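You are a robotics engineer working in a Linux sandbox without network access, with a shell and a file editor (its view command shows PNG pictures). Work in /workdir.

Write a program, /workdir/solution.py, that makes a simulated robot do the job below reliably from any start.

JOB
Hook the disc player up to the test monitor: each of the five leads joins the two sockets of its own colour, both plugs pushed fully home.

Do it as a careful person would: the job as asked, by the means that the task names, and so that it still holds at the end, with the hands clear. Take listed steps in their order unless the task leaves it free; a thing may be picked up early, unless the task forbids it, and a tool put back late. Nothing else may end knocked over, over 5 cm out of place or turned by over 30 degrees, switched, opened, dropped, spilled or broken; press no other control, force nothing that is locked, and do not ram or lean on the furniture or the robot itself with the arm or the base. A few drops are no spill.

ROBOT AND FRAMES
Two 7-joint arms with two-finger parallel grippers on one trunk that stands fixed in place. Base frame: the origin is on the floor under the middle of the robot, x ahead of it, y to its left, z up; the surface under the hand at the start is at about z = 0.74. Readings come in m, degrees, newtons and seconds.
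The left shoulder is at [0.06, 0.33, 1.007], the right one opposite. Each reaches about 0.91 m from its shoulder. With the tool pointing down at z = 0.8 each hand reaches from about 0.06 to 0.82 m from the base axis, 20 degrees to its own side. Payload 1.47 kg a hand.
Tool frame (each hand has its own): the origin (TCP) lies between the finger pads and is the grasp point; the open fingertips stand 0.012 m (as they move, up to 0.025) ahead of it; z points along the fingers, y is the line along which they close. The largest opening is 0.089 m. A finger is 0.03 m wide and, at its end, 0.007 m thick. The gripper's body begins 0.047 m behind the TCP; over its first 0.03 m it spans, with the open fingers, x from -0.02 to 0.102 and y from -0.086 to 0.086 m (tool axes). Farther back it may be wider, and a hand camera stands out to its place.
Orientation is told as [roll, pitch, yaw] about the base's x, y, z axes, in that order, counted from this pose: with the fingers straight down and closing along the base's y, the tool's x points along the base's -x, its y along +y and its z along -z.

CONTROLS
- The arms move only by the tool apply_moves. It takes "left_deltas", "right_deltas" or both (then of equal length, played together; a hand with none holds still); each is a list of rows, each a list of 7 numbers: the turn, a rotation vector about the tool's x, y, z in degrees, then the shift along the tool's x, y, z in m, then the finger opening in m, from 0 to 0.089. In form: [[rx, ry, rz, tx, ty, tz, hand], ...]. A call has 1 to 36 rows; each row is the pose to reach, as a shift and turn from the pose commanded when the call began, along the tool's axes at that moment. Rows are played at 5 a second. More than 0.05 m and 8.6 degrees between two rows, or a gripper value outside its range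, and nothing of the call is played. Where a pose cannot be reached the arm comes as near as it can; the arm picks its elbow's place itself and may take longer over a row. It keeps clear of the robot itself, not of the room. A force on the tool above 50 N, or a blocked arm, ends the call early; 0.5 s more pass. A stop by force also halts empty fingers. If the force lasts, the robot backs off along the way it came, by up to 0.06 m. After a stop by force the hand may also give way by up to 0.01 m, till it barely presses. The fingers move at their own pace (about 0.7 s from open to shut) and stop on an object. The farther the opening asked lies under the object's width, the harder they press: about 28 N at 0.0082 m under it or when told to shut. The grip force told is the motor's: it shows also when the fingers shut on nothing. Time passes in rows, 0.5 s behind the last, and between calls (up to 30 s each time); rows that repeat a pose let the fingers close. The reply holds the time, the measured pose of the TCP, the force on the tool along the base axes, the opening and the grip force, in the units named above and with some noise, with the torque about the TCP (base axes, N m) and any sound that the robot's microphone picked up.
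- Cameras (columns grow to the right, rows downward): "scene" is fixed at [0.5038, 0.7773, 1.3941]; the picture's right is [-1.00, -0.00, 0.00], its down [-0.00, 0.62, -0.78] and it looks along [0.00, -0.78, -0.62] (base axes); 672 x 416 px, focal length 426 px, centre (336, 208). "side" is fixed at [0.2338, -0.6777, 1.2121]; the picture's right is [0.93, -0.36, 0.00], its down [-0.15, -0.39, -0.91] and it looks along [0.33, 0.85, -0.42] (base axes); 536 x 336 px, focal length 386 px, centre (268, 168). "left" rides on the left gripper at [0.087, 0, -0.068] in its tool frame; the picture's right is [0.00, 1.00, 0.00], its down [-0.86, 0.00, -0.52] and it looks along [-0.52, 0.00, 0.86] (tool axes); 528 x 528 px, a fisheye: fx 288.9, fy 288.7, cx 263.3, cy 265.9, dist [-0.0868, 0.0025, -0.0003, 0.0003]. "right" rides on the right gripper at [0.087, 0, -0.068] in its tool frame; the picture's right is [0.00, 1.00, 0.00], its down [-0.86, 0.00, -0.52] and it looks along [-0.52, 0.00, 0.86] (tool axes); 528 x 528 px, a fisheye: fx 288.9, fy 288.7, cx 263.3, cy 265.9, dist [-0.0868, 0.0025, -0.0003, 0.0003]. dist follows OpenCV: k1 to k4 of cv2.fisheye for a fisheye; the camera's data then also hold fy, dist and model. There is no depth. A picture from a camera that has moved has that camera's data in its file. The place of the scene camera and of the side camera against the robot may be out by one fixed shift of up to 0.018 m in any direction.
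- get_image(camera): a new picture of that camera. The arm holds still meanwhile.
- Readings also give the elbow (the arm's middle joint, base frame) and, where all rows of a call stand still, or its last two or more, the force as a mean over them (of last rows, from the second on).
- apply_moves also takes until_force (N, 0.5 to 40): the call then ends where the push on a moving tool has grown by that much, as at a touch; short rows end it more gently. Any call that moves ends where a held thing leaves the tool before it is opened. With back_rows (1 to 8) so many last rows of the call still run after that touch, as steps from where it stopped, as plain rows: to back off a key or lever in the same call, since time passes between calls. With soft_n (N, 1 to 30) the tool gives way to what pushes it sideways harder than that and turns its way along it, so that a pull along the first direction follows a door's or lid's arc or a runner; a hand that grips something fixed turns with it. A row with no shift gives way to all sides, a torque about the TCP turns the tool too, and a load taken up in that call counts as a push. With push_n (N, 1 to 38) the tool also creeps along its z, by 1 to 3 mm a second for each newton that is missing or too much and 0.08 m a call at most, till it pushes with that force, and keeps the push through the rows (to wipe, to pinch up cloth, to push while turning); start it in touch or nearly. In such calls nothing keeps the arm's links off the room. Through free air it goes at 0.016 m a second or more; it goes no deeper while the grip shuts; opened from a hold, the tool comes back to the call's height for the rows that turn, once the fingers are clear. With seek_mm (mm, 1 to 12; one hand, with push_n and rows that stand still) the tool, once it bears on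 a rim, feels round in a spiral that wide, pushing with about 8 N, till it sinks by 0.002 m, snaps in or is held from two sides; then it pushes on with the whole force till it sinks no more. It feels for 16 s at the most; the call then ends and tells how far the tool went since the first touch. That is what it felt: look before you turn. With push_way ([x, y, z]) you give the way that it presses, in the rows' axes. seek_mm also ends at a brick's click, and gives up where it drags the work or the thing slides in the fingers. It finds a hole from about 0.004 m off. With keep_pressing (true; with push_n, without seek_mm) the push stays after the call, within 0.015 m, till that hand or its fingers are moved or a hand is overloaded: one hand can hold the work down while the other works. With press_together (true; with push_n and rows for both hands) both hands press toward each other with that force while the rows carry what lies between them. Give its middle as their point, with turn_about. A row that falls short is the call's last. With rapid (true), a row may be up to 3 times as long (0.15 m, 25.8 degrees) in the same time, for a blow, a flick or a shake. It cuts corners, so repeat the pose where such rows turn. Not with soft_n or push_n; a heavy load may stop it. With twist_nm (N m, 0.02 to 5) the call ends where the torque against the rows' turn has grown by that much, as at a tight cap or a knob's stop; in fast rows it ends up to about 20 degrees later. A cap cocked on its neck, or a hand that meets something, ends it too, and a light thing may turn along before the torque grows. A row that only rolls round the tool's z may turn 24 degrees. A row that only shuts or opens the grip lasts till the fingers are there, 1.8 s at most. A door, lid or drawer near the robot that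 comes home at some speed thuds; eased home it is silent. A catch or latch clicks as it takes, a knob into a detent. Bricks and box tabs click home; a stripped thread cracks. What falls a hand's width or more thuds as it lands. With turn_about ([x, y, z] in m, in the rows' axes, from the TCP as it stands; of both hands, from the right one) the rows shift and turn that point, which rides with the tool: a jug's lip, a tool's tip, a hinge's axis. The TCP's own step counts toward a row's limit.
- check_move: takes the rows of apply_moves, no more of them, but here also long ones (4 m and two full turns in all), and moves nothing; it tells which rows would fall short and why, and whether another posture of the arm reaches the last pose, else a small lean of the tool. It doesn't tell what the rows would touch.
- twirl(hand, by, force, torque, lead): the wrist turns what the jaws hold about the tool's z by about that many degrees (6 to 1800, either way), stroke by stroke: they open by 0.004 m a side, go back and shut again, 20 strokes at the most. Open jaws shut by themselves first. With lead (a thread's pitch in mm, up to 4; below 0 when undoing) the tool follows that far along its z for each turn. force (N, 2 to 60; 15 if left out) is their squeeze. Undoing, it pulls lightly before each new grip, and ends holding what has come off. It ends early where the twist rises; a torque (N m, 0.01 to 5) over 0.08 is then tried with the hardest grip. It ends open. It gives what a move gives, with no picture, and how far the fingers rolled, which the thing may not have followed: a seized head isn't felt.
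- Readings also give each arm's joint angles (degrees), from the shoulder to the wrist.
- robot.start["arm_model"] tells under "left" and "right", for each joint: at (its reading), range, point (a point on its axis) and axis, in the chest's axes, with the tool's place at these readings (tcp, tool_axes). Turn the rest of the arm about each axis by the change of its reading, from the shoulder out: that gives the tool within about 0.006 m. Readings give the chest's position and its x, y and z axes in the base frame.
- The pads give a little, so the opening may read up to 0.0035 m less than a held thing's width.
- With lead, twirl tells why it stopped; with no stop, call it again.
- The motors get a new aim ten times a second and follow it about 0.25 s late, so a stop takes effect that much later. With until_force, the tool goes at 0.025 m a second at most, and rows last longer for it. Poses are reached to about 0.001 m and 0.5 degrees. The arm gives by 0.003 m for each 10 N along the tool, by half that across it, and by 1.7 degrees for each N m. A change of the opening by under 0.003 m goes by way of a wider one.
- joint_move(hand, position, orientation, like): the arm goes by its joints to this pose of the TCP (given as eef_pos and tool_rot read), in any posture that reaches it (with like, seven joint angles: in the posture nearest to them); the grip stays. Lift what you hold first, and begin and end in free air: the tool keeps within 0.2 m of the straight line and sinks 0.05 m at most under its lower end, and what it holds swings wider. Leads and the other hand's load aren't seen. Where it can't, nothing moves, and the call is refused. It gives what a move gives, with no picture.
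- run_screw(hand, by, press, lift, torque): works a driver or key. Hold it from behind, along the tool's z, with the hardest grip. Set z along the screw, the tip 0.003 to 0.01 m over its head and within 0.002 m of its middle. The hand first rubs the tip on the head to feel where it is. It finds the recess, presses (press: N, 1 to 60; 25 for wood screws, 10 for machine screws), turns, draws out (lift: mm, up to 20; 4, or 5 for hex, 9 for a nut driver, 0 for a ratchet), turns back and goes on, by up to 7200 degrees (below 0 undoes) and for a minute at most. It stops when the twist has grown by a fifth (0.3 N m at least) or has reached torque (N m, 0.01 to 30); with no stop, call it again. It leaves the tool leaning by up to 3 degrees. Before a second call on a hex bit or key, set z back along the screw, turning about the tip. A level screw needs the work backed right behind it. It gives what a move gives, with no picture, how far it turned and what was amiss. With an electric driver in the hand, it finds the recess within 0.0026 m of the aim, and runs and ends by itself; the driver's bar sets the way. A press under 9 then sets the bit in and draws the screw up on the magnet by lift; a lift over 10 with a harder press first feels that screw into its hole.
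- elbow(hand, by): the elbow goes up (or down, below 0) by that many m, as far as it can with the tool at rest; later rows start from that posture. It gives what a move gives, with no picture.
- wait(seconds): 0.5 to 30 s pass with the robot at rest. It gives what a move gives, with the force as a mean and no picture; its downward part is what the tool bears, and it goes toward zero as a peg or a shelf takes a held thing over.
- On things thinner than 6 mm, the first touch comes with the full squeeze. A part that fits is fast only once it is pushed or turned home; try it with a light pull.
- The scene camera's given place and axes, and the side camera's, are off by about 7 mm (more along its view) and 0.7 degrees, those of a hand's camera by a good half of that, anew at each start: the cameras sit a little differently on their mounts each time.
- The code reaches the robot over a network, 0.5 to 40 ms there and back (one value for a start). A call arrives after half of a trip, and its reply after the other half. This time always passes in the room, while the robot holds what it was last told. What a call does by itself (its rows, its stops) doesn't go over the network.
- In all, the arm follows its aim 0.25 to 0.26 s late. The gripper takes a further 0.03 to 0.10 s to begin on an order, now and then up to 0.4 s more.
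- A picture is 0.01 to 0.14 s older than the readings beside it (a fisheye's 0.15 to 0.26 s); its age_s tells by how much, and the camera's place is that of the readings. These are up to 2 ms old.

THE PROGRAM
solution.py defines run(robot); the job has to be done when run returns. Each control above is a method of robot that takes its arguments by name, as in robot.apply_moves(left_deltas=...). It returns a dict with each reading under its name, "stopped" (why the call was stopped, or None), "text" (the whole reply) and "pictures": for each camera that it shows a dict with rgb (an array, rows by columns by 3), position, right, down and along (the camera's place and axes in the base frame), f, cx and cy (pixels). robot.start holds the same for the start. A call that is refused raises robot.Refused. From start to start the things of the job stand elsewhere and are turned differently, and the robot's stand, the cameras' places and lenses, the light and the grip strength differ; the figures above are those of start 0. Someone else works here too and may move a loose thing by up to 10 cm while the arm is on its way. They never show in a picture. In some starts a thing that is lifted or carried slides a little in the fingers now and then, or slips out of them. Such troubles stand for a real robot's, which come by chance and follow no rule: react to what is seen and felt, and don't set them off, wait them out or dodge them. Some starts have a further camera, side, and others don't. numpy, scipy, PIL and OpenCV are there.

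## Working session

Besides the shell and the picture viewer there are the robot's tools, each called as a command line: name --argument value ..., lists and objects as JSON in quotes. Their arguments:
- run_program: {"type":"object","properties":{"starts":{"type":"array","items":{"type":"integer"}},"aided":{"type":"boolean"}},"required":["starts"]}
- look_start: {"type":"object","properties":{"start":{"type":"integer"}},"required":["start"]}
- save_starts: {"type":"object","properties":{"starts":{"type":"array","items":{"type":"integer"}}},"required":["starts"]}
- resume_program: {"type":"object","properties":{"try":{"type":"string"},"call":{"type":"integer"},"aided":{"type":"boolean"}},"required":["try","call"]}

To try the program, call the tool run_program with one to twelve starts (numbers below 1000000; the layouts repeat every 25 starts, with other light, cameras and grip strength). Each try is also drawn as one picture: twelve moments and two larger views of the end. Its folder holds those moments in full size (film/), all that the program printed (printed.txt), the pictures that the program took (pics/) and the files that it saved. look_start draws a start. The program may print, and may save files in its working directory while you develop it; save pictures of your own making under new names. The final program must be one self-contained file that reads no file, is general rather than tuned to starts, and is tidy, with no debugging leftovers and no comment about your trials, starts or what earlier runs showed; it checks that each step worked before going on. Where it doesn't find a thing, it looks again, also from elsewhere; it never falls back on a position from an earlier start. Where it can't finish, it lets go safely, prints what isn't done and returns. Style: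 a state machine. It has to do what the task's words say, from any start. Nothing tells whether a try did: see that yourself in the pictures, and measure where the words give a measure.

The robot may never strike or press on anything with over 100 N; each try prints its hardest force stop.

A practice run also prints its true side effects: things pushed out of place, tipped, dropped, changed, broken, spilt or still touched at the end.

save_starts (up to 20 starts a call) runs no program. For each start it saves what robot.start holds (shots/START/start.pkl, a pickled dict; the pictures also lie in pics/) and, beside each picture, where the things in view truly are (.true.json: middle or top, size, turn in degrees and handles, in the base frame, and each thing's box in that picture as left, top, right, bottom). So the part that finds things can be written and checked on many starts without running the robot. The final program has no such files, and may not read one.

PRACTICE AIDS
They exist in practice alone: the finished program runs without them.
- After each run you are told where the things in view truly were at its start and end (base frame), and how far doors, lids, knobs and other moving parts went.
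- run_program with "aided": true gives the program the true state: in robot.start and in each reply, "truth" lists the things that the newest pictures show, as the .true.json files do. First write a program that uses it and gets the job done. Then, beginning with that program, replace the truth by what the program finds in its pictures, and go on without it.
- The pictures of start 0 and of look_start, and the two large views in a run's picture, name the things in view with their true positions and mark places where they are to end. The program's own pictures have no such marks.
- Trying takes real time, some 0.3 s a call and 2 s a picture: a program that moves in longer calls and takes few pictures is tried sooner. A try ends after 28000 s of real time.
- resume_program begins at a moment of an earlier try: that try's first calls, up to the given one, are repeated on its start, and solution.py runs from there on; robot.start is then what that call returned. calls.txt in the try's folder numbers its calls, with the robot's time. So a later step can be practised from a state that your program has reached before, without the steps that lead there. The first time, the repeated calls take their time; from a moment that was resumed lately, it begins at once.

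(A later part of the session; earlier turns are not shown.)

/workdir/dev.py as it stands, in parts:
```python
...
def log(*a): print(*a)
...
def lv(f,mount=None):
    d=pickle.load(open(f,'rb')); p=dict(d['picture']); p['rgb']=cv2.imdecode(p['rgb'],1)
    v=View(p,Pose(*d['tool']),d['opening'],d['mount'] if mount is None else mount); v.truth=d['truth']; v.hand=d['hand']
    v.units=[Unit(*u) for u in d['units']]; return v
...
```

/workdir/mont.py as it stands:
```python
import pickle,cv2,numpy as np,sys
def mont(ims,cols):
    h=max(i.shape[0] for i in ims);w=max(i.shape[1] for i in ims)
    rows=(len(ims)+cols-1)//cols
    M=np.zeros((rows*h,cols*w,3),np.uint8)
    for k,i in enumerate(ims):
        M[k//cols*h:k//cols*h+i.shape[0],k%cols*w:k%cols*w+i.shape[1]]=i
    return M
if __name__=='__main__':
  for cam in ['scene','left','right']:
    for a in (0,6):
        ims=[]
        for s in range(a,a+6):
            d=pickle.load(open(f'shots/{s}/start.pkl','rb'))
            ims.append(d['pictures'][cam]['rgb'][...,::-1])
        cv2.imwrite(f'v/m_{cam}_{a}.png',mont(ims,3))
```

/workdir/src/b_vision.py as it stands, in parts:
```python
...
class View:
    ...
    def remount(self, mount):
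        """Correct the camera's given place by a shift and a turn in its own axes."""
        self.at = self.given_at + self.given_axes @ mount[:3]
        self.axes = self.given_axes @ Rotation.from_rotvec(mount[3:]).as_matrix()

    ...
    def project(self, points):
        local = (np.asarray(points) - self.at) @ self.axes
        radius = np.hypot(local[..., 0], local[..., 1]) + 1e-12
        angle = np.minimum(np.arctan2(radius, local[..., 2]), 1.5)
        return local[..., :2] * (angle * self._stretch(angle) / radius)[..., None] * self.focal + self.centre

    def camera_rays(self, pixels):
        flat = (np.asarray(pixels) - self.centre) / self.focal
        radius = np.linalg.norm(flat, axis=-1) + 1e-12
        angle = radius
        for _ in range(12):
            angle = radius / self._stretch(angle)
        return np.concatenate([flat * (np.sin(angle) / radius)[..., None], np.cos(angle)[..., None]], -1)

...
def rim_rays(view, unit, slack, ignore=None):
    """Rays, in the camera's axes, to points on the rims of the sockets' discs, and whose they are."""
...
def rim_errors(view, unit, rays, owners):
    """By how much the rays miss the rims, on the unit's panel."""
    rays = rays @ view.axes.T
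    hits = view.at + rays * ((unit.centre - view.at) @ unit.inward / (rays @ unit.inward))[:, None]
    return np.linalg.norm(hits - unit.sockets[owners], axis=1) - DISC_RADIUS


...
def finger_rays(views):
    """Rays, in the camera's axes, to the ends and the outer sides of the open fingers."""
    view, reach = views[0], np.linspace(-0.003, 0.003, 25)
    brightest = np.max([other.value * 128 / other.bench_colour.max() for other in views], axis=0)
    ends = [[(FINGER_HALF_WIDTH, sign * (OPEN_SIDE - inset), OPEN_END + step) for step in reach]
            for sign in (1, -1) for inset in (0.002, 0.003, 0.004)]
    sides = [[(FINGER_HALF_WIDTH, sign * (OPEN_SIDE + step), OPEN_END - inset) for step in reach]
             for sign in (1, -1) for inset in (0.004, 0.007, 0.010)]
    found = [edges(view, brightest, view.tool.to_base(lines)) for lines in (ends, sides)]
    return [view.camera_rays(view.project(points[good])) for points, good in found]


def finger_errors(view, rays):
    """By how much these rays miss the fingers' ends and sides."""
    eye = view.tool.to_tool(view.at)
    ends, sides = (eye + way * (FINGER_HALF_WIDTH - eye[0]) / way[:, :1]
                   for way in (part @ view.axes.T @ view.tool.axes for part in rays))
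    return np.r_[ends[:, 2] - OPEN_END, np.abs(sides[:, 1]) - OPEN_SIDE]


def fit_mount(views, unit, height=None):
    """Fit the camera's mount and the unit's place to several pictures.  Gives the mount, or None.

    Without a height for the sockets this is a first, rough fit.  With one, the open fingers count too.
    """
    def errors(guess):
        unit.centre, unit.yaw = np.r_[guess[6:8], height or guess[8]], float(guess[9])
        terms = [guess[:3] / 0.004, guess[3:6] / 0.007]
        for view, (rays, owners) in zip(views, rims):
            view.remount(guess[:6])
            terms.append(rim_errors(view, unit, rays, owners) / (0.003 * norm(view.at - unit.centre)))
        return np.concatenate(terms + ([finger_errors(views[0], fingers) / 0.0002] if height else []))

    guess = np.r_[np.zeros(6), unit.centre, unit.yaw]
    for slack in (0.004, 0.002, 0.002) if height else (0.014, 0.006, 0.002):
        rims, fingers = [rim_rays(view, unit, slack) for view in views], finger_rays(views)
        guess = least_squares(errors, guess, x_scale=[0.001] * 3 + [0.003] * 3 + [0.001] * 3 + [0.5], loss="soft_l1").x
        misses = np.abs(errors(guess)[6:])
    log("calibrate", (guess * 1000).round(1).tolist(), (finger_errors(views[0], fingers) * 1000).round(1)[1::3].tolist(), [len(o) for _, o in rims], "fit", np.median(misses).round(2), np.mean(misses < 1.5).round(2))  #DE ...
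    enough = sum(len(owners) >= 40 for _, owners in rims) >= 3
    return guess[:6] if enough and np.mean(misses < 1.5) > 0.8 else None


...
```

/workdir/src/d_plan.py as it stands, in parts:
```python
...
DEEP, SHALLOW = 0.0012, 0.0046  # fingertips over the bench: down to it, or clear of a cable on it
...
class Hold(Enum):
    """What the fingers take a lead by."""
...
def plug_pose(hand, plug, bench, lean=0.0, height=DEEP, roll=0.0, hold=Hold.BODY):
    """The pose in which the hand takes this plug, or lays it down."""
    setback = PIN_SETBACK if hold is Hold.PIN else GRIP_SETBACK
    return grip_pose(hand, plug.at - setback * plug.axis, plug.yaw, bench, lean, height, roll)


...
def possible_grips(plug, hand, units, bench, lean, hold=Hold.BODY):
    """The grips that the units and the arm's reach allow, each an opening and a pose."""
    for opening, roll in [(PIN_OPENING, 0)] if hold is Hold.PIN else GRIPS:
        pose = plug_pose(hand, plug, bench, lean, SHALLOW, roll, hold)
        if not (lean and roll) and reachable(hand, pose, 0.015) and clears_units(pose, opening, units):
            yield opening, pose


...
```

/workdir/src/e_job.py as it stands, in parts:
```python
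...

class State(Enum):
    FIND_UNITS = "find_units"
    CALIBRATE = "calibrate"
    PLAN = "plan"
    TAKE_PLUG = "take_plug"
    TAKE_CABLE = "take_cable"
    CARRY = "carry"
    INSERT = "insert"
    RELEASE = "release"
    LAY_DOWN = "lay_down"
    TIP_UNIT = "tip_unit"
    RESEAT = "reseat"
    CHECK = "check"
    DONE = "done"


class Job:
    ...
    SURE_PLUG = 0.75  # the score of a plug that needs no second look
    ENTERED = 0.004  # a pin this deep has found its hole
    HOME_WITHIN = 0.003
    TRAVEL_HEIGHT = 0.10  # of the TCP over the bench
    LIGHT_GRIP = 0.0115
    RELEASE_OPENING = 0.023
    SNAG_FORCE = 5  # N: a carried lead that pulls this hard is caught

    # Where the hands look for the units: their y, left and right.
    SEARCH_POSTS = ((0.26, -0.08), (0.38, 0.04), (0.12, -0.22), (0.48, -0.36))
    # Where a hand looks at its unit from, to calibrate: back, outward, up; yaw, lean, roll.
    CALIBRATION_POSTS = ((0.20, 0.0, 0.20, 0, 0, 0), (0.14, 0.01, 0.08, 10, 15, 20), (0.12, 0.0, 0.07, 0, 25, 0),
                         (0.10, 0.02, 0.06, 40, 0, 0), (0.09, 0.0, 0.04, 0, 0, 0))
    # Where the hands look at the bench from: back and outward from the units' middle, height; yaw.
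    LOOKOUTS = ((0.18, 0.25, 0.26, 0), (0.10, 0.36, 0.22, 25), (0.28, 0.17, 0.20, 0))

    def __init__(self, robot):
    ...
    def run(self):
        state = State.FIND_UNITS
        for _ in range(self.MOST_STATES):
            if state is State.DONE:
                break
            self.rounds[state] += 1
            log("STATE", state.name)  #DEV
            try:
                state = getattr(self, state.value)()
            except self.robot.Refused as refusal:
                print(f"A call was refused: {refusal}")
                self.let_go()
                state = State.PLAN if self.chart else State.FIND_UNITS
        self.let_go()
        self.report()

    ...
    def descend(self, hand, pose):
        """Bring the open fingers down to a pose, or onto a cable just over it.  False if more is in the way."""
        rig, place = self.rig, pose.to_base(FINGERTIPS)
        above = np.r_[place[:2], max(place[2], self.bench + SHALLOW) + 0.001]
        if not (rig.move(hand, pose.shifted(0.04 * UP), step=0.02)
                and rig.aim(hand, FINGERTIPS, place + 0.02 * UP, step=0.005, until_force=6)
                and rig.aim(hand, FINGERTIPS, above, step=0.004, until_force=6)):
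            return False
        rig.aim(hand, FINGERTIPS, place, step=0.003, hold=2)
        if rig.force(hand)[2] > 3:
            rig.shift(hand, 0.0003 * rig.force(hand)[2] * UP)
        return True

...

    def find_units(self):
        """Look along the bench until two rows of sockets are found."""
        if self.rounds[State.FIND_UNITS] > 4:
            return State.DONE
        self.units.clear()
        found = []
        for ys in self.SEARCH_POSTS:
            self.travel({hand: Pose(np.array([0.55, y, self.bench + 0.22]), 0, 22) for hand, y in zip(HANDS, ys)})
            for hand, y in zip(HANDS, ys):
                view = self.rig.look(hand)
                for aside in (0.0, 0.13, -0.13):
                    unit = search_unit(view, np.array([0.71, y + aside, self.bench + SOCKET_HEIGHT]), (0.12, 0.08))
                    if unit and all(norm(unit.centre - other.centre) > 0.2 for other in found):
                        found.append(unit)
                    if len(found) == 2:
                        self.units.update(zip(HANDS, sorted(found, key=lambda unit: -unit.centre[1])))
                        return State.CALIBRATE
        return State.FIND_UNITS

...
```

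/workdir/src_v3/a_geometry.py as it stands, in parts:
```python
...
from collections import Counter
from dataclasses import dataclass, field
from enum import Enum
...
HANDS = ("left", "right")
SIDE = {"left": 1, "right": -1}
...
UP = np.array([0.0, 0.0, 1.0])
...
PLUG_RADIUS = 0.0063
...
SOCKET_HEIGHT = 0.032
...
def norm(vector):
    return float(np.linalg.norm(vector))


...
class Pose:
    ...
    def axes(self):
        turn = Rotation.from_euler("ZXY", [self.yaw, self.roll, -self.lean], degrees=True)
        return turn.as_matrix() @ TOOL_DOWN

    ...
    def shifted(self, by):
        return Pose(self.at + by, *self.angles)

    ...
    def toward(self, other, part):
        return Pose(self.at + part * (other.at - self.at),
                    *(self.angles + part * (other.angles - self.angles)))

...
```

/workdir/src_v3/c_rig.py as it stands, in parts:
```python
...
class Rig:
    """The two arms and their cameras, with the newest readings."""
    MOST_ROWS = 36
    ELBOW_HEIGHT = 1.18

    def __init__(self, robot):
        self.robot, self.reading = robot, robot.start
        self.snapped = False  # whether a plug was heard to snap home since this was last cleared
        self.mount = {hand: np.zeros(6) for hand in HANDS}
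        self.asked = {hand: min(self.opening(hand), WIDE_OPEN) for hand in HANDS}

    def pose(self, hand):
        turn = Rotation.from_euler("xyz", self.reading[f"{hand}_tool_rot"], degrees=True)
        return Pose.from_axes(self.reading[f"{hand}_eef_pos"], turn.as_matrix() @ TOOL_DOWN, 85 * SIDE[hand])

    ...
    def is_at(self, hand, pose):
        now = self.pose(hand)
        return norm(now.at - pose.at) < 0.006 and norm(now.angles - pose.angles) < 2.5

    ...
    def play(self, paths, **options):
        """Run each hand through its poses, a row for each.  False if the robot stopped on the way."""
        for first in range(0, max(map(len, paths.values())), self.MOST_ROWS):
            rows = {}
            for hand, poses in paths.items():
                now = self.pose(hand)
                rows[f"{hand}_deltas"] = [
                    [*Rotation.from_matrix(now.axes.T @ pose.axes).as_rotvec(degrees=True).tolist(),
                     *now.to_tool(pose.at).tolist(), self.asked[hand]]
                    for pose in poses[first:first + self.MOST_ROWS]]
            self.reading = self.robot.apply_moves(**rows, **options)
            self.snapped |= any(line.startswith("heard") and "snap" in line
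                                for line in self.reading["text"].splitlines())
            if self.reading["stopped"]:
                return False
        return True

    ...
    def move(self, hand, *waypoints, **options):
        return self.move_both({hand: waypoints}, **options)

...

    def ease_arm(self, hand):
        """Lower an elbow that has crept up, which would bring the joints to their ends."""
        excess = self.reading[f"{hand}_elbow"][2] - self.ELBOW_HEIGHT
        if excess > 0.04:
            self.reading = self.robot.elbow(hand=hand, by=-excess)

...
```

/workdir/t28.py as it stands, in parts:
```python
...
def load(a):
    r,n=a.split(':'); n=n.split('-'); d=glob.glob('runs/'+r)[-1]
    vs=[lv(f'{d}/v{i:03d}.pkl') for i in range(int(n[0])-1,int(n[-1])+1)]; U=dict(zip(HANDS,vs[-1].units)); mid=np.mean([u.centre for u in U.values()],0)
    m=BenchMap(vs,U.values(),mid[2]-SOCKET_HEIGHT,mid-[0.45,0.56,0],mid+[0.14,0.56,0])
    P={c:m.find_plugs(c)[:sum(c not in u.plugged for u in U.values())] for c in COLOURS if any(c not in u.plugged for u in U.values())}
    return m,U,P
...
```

```bash
cd /workdir; cat > t30.py <<'E'
# calibration variants against true plug places
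from dev import *
import re, dev
from multiprocessing import Pool
dev.log=lambda *a:None
def picks(d):
    L=open(d+'/log.txt').read().split('\n'); out=[]
    for l in L:
        if 'VIEW' in l: n=int(l.split()[2])
        if l.startswith('STEP'): col=l.split()[1]
        if l.startswith('refined'):
            at=np.array(re.search(r'\[(.*?)\]',l).group(1).split(),float); yaw,sc=map(float,l.split(']')[1].split()[:2])
            if sc>0.9: out.append((n,col,at,yaw))
    return out
def fit(views,unit,fv,rep_end,rep_side,ws=0.0002,rims_w=0.003,pri=(0.004,0.007)):
    height=unit.centre[2]
    def errors(guess):
        unit.centre, unit.yaw = np.r_[guess[6:8], height], float(guess[9])
        terms = [guess[:3] / pri[0], guess[3:6] / pri[1]]
        for view, (rays, owners) in zip(views, rims):
            view.remount(guess[:6])
            terms.append(rim_errors(view, unit, rays, owners) / (rims_w * norm(view.at - unit.centre)))
        f=finger_errors(views[0], fingers)/ws; n=len(fingers[0])
        return np.concatenate(terms + [f[:n]]*rep_end+[f[n:]]*rep_side)
    guess = np.r_[np.zeros(6), unit.centre, unit.yaw]
    for v in views: v.remount(np.zeros(6))
    for slack in (0.012,0.004, 0.002, 0.002):
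        rims, fingers = [rim_rays(view, unit, slack) for view in views], finger_rays(views+fv)
        guess = least_squares(errors, guess, x_scale=[0.001] * 3 + [0.003] * 3 + [0.001] * 3 + [0.5], loss="soft_l1").x
        errors(guess)
    return guess[:6], finger_errors(views[0], fingers)*1000
VAR={'base':(0,1,1),'look':(1,1,1),'s5':(1,1,5),'s20':(1,1,20),'e5s20':(1,5,20)}
def work(d):
    try:
        V=[lv(f'{d}/v{i:03d}.pkl',np.zeros(6)) for i in range(2,14)]
    except Exception: return None
    if V[10].units==[] or V[0].truth is None or norm(V[8].tool.angles)>2: return None
    res={}
    P=picks(d); PV={n:lv(f'{d}/v{n:03d}.pkl') for n,*_ in P}
    for k,h in enumerate(HANDS):
        views=V[k:10:2]; look=V[10+k]
        obs=[]
        for n,col,at,yaw in P:
            v=PV[n]
            T=[t for t in v.truth if t['name']==col+' plug']
            if v.hand!=h or not T: continue
            t=np.array(min(T,key=lambda t:norm(np.array(t['centre'])-at))['centre'])
            if abs(t[2]-0.746)<0.0015 and norm(t-at)<0.006: obs.append((v,v.camera_rays(v.project(at)),t))
        if len(obs)<4: continue
        for name,(lk,re_,rs) in VAR.items():
            u=lv(f'{d}/v012.pkl').units[k]; 
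            m,fe=fit(views,u,[look]*lk,re_,rs)
            E=[]
            for v,ray,t in obs:
                v.remount(m); r=v.axes@ray; p=v.at+r*(u.centre[2]-SOCKET_HEIGHT+PLUG_RADIUS-v.at[2])/r[2]
                E.append(((t-p)@v.tool.axes*1000)[:2])
            res[h,name]=np.median(E,0); res[h,name,'f']=fe
    return d,res
if __name__=='__main__':
    ds=[d for d in sorted(glob.glob('runs/01[4578]_*')) if d[-1].isdigit()]
    R=[r for r in Pool(2).map(work,ds) if r]
    pickle.dump(R,open('cal.pkl','wb'))
    for name in VAR:
        A=np.array([r[h,name] for _,r in R for h in HANDS if (h,name) in r]); print(name,len(A),A.mean(0).round(2),A.std(0).round(2),np.abs(A).max(0).round(1))
    for d,r in R:
        for h in HANDS:
            if (h,'base') in r and np.abs(r[h,'base'][1])>1.3: print(d,h,[r[h,n][1].round(1) for n in VAR],r[h,'look','f'].round(1))
E
OMP_NUM_THREADS=1 timeout 570 python3 t30.py
```

```text
base 71 [-1.65 -0.12] [1.43 0.91] [9.7 2.5]
look 71 [-1.65 -0.12] [1.42 0.92] [9.7 2.5]
s5 71 [-1.66 -0.05] [1.48 1.  ] [9.7 2. ]
s20 71 [-1.66  0.  ] [1.5  1.08] [9.7 3.2]
e5s20 71 [-1.71  0.  ] [1.53 1.11] [9.7 3.4]
runs/015_start49 left [np.float64(-1.4), np.float64(-1.4), np.float64(-1.7), np.float64(-1.8), np.float64(-1.7)] [-0.1 -0.1 -0.1  0.   0.1  0.  -0.  -0.   0.1  0.8  0.8  0.8]
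runs/015_start50 left [np.float64(-1.4), np.float64(-1.4), np.float64(-1.6), np.float64(-1.6), np.float64(-1.6)] [ 0.2  0.1  0.1  0.3  0.5  0.6 -0.1 -0.2 -0.1  0.7  0.5  0.8]
runs/015_start54 left [np.float64(1.5), np.float64(1.5), np.float64(1.4), np.float64(1.3), np.float64(1.3)] [ 0.4  0.2  0.4  0.4  0.4  0.3 -0.6 -0.6 -0.6 -0.2 -0.1 -0.3]
runs/017_start53 right [np.float64(1.4), np.float64(1.4), np.float64(1.9), np.float64(2.0), np.float64(1.9)] [ 0.4  0.3 -0.  -0.2 -0.2 -0.1  0.9  0.9  0.9 -0.5 -0.6 -0.5]
runs/017_start55 right [np.float64(-1.6), np.float64(-1.6), np.float64(-1.5), np.float64(-1.5), np.float64(-1.7)] [ 0.1  0.1  0.1 -0.8 -0.5 -0.4  0.4  0.4  0.2  0.1  0.1  0. ]
runs/017_start63 left [np.float64(1.9), np.float64(1.9), np.float64(2.0), np.float64(2.0), np.float64(1.9)] [-0.6 -0.6 -0.6 -1.1 -1.1 -1.1 -0.  -0.2 -0.3 -0.5 -0.4 -0.2]
runs/017_start65 left [np.float64(1.7), np.float64(1.7), np.float64(1.7), np.float64(1.7), np.float64(1.9)] [-1.9 -2.  -2.  -1.2 -1.2 -1.3 -0.6 -0.6 -0.5 -0.5 -0.4 -0.5]
runs/017_start67 left [np.float64(1.4), np.float64(1.4), np.float64(1.4), np.float64(1.4), np.float64(1.4)] [-0.1 -0.1 -0.  -0.2 -0.1 -0.1 -0.6 -0.6 -0.6 -0.6 -0.6 -0.7]
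runs/018_start76 left [np.float64(2.5), np.float64(2.5), np.float64(1.9), np.float64(1.9), np.float64(1.6)] [ 0.   0.1  0.1 -0.4 -0.3 -0.4 -1.  -1.  -1.2  0.6  0.7  0.7]
runs/018_start76 right [np.float64(-2.1), np.float64(-2.1), np.float64(-0.7), np.float64(-0.6), np.float64(-0.3)] [-0.9 -0.9 -0.9 -0.2 -0.2  1.4  1.1  1.2 -2.1 -2.1 -2.1]
```

```bash
cd /workdir; cp -r src src_v4; python3 - <<'E'
import re
def sub(f,a,b):
    s=open(f).read(); assert s.count(a)==1,(f,a,s.count(a)); open(f,'w').write(s.replace(a,b))
sub('src/c_rig.py','''    ELBOW_HEIGHT = 1.18
''','''    ELBOW_HEIGHT = 1.18
    EASY_JOINTS = (85, -35, -50, 118, -25, 85, -136)  # of either arm: elbow out, the wrist free to turn outward
''')
sub('src/c_rig.py','''            for hand, poses in paths.items():
                now = self.pose(hand)
                rows''','''            for hand, poses in paths.items():
                if first and not self.is_at(hand, poses[first - 1]):
                    return False
                now = self.pose(hand)
                rows''')
sub('src/c_rig.py','''    def ease_arm(self, hand):''','''    def is_wound(self, hand):
        """Whether the last joint, with the hand facing ahead, is near the end that it turns toward."""
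        return self.reading[f"{hand}_joint angles"][6] > 0

    def unwind(self, hand, at):
        """Go by the joints to this place, fingers down, in the easy posture."""
        self.reading = self.robot.joint_move(hand=hand, position=list(map(float, at)), orientation=[0, 0, 0],
                                             like=list(self.EASY_JOINTS))

    def ease_arm(self, hand):''')
sub('src/e_job.py','''class State(Enum):
''','''class State(Enum):
    READY_ARMS = "ready_arms"
''')
sub('src/e_job.py','''        state = State.FIND_UNITS
        for _ in''','''        state = State.READY_ARMS
        for _ in''')
sub('src/e_job.py','''    def find_units(self):''','''    def ready_arms(self):
        """Bring an arm whose wrist is wound up into a posture in which it can turn the hand round."""
        for hand, (x, y) in product(HANDS, self.UNWIND_POSTS):
            if self.rig.is_wound(hand):
                with suppress(self.robot.Refused):
                    self.rig.unwind(hand, (x, SIDE[hand] * y, self.bench + 0.36))
        return State.FIND_UNITS

    def find_units(self):''')
sub('src/e_job.py','''    # Where the hands look for the units''','''    # Where a hand may swing round in free air: x, and y to its own side.
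    UNWIND_POSTS = ((0.42, 0.32), (0.40, 0.42), (0.48, 0.25))
    # Where the hands look for the units''')
sub('src/a_geometry.py','''from dataclasses''','''from contextlib import suppress
from dataclasses''')
sub('src/e_job.py','''        if not (rig.move(hand, pose.shifted(0.04 * UP), step=0.02)
''','''        if not (rig.move(hand, pose.shifted(0.04 * UP), step=0.02) and rig.is_at(hand, pose.shifted(0.04 * UP))
''')
sub('src/d_plan.py','''plug_pose(hand, plug, bench, lean, SHALLOW, roll, hold)''','''plug_pose(hand, plug, bench, lean, DEEP if hold is Hold.PIN else SHALLOW, roll, hold)''')
sub('src/b_vision.py','''for inset in (0.004, 0.007, 0.010)]''','''for inset in np.linspace(0.004, 0.010, 13)]''')
sub('src/b_vision.py','''.round(1)[1::3].tolist()''','''.round(1)[[1,4,12,-6]].tolist()''')
E
cat build.py; python3 build.py dev; python3 - <<'E'
import glob,re,numpy as np
# how near does the arm come to the pose 40 mm above a grip?
from dev import *
w=[]
for d in glob.glob('runs/018_*'):
    if not d[-1].isdigit(): continue
    L=open(d+'/log.txt').read().split('\n')
    for i,l in enumerate(L):
        if l.startswith('room') and 'until_force' in L[i+2]:
            a,b=[[np.array(eval(x)) for x in re.findall(r'\[(.*?)\]',L[i+k])[:2]] for k in (1,2)]
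            w.append((norm(a[0]-b[0]-0.02*UP)*1000,norm(a[1]-b[1]),d[-2:]))
print(len(w),sorted(w)[-8:],sorted(w,key=lambda x:x[1])[-6:])
E
```

```text
import glob,sys,re
# build.py dev [extra.py] | final
src=''.join(open(f).read() for f in sorted(glob.glob('/workdir/src/*.py')))
if sys.argv[1]=='final':
    src=''.join(l for l in src.splitlines(True) if not l.rstrip().endswith('#DEV')).rstrip()+'\n'
else:
    src+='\n'+open('/workdir/devlog.py').read()+''.join(open(f).read() for f in sys.argv[2:])
compile(src,'solution.py','exec')
open('/workdir/solution.py','w').write(src); print(len(src.splitlines()),'lines')
1765 lines
150 [(14.66049112410625, 0.0, '76'), (14.767870530310086, 0.10000000000000142, '76'), (14.791889669680497, 0.09999999999999998, '76'), (14.8057421293227, 0.5099019513592785, '76'), (14.814519904472148, 0.0, '76'), (15.06154042586624, 0.4123105625617647, '76'), (85.16883232732496, 0.14142135623730953, '76'), (96.20441777797942, 0.0, '76')] [(10.539924098398501, 0.6708203932499383, '76'), (14.500689638772435, 0.7549834435270742, '76'), (2.1977260975836512, 0.754983443527075, '72'), (8.37197706638044, 0.7810249675906654, '76'), (4.920365840056996, 0.7810249675906654, '76'), (10.729398864801384, 0.7999999999999972, '76')]
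```

save_starts --starts '[130,131,132,133,134,135,136,137,138,139,140,141,142,143,144,145,146,147,148,149]'

```text
shots/130: start.pkl, pics/000_scene.true.json, pics/000_right.true.json, pics/000_left.true.json, pics/000_side.true.json
shots/131: start.pkl, pics/000_scene.true.json, pics/000_right.true.json, pics/000_left.true.json, pics/000_side.true.json
shots/132: start.pkl, pics/000_scene.true.json, pics/000_right.true.json, pics/000_left.true.json, pics/000_side.true.json
shots/133: start.pkl, pics/000_scene.true.json, pics/000_right.true.json, pics/000_left.true.json, pics/000_side.true.json
shots/134: start.pkl, pics/000_scene.true.json, pics/000_right.true.json, pics/000_left.true.json, pics/000_side.true.json
shots/135: start.pkl, pics/000_scene.true.json, pics/000_right.true.json, pics/000_left.true.json, pics/000_side.true.json
shots/136: start.pkl, pics/000_scene.true.json, pics/000_right.true.json, pics/000_left.true.json, pics/000_side.true.json
shots/137: start.pkl, pics/000_scene.true.json, pics/000_right.true.json, pics/000_left.true.json, pics/000_side.true.json
shots/138: start.pkl, pics/000_scene.true.json, pics/000_right.true.json, pics/000_left.true.json, pics/000_side.true.json
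shots/139: start.pkl, pics/000_scene.true.json, pics/000_right.true.json, pics/000_left.true.json, pics/000_side.true.json
shots/140: start.pkl, pics/000_scene.true.json, pics/000_right.true.json, pics/000_left.true.json, pics/000_side.true.json
shots/141: start.pkl, pics/000_scene.true.json, pics/000_right.true.json, pics/000_left.true.json, pics/000_side.true.json
shots/142: start.pkl, pics/000_scene.true.json, pics/000_right.true.json, pics/000_left.true.json, pics/000_side.true.json
shots/143: start.pkl, pics/000_scene.true.json, pics/000_right.true.json, pics/000_left.true.json, pics/000_side.true.json
shots/144: start.pkl, pics/000_scene.true.json, pics/000_right.true.json, pics/000_left.true.json, pics/000_side.true.json
shots/145: start.pkl, pics/000_scene.true.json, pics/000_right.true.json, pics/000_left.true.json, pics/000_side.true.json
shots/146: start.pkl, pics/000_scene.true.json, pics/000_right.true.json, pics/000_left.true.json, pics/000_side.true.json
shots/147: start.pkl, pics/000_scene.true.json, pics/000_right.true.json, pics/000_left.true.json, pics/000_side.true.json
shots/148: start.pkl, pics/000_scene.true.json, pics/000_right.true.json, pics/000_left.true.json, pics/000_side.true.json
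shots/149: start.pkl, pics/000_scene.true.json, pics/000_right.true.json, pics/000_left.true.json, pics/000_side.true.json
```

```bash
cd /workdir; python3 -c "
import pickle,numpy as np
for i in range(130,150):
    s=pickle.load(open(f'shots/{i}/start.pkl','rb'))
    print(i,[round(x) for x in s['left_joint angles']],[round(x) for x in s['right_joint angles']],np.round(s['left_eef_pos'],2),np.round(s['right_eef_pos'],2))
"; python3 - <<'E'
import glob,re,numpy as np
from dev import *
w=[]
for d in glob.glob('runs/01[78]_*'):
    if not d[-1].isdigit() or d.endswith('76'): continue
    L=open(d+'/log.txt').read().split('\n')
    for i,l in enumerate(L):
        if l.startswith('room') and 'until_force' in L[i+2]:
            a,b=[[np.array(eval(x)) for x in re.findall(r'\[(.*?)\]',L[i+k])[:2]] for k in (1,2)]
            w.append((round(norm(a[0]-b[0]-0.02*UP)*1000,1),round(norm(a[1]-b[1]),1),d[-2:]))
print(len(w),sorted(w)[-8:])
E
```

```text
130 [75, -44, -42, 126, -28, 90, -138] [42, -13, -4, 110, -1, 83, -141] [0.39 0.26 1.07] [ 0.38 -0.08  1.1 ]
131 [38, -19, -16, 125, -5, 74, -155] [80, -32, -45, 117, -22, 87, -139] [0.42 0.2  1.03] [ 0.41 -0.21  1.08]
132 [53, -30, -40, 122, -19, 83, -160] [26, -4, 5, 110, 0, 74, -149] [0.43 0.32 1.06] [ 0.45 -0.09  1.04]
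133 [83, -39, -48, 122, -28, 87, -136] [83, -23, -48, 114, -17, 82, -141] [0.41 0.22 1.06] [ 0.43 -0.16  1.07]
134 [53, -27, -17, 120, -8, 85, -142] [81, -30, -47, 118, -22, 84, -139] [0.36 0.16 1.09] [ 0.42 -0.19  1.07]
135 [83, -42, -46, 121, -29, 91, -135] [58, -22, -20, 114, -7, 87, -140] [0.4  0.23 1.08] [ 0.37 -0.13  1.11]
136 [70, -47, -37, 121, -26, 99, -141] [36, -7, 6, 104, 1, 83, -139] [0.36 0.29 1.11] [ 0.39 -0.04  1.09]
137 [61, -29, -23, 119, -11, 88, -139] [58, -11, -28, 116, -5, 74, -148] [0.36 0.16 1.11] [ 0.44 -0.13  1.04]
138 [52, -26, -16, 113, -7, 92, -143] [62, -28, -24, 116, -11, 89, -138] [0.36 0.16 1.13] [ 0.36 -0.16  1.11]
139 [62, -31, -24, 120, -12, 89, -138] [53, -10, -24, 113, -4, 76, -149] [0.35 0.17 1.1 ] [ 0.44 -0.13  1.05]
140 [78, -33, -46, 125, -24, 81, -139] [34, -6, -4, 112, 0, 74, -150] [0.41 0.21 1.04] [ 0.45 -0.11  1.04]
141 [39, -19, -15, 123, -5, 76, -155] [83, -28, -49, 119, -21, 81, -139] [0.42 0.2  1.04] [ 0.42 -0.18  1.05]
142 [61, -28, -22, 115, -10, 92, -140] [63, -24, -23, 112, -9, 90, -139] [0.36 0.16 1.13] [ 0.37 -0.14  1.12]
143 [-79, -15, 58, 104, 13, 84, 158] [46, -14, -8, 114, -2, 80, -141] [0.49 0.42 1.09] [ 0.38 -0.08  1.07]
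144 [64, -30, -54, 117, -24, 82, -162] [31, 2, 4, 102, 0, 76, -145] [0.46 0.36 1.05] [ 0.46 -0.05  1.04]
145 [64, -34, -25, 119, -14, 92, -138] [84, -18, -51, 116, -14, 76, -142] [0.35 0.18 1.12] [ 0.44 -0.14  1.04]
146 [37, -23, -16, 124, -6, 78, -156] [82, -26, -50, 122, -20, 76, -140] [0.41 0.22 1.05] [ 0.43 -0.18  1.03]
147 [64, -31, -25, 117, -12, 92, -138] [83, -19, -48, 112, -14, 81, -142] [0.35 0.17 1.12] [ 0.44 -0.15  1.07]
148 [61, -26, -22, 116, -10, 88, -139] [78, -34, -45, 120, -24, 86, -139] [0.36 0.15 1.11] [ 0.41 -0.22  1.07]
149 [60, -26, -22, 112, -9, 92, -140] [82, -31, -49, 122, -23, 80, -138] [0.36 0.15 1.13] [ 0.42 -0.19  1.04]
239 [(4.0, 0.1, '55'), (4.2, 0.1, '55'), (4.2, 0.1, '70'), (4.2, 0.2, '63'), (4.5, 0.1, '55'), (4.5, 0.1, '63'), (4.7, 0.1, '55'), (4.9, 0.1, '74')]
```

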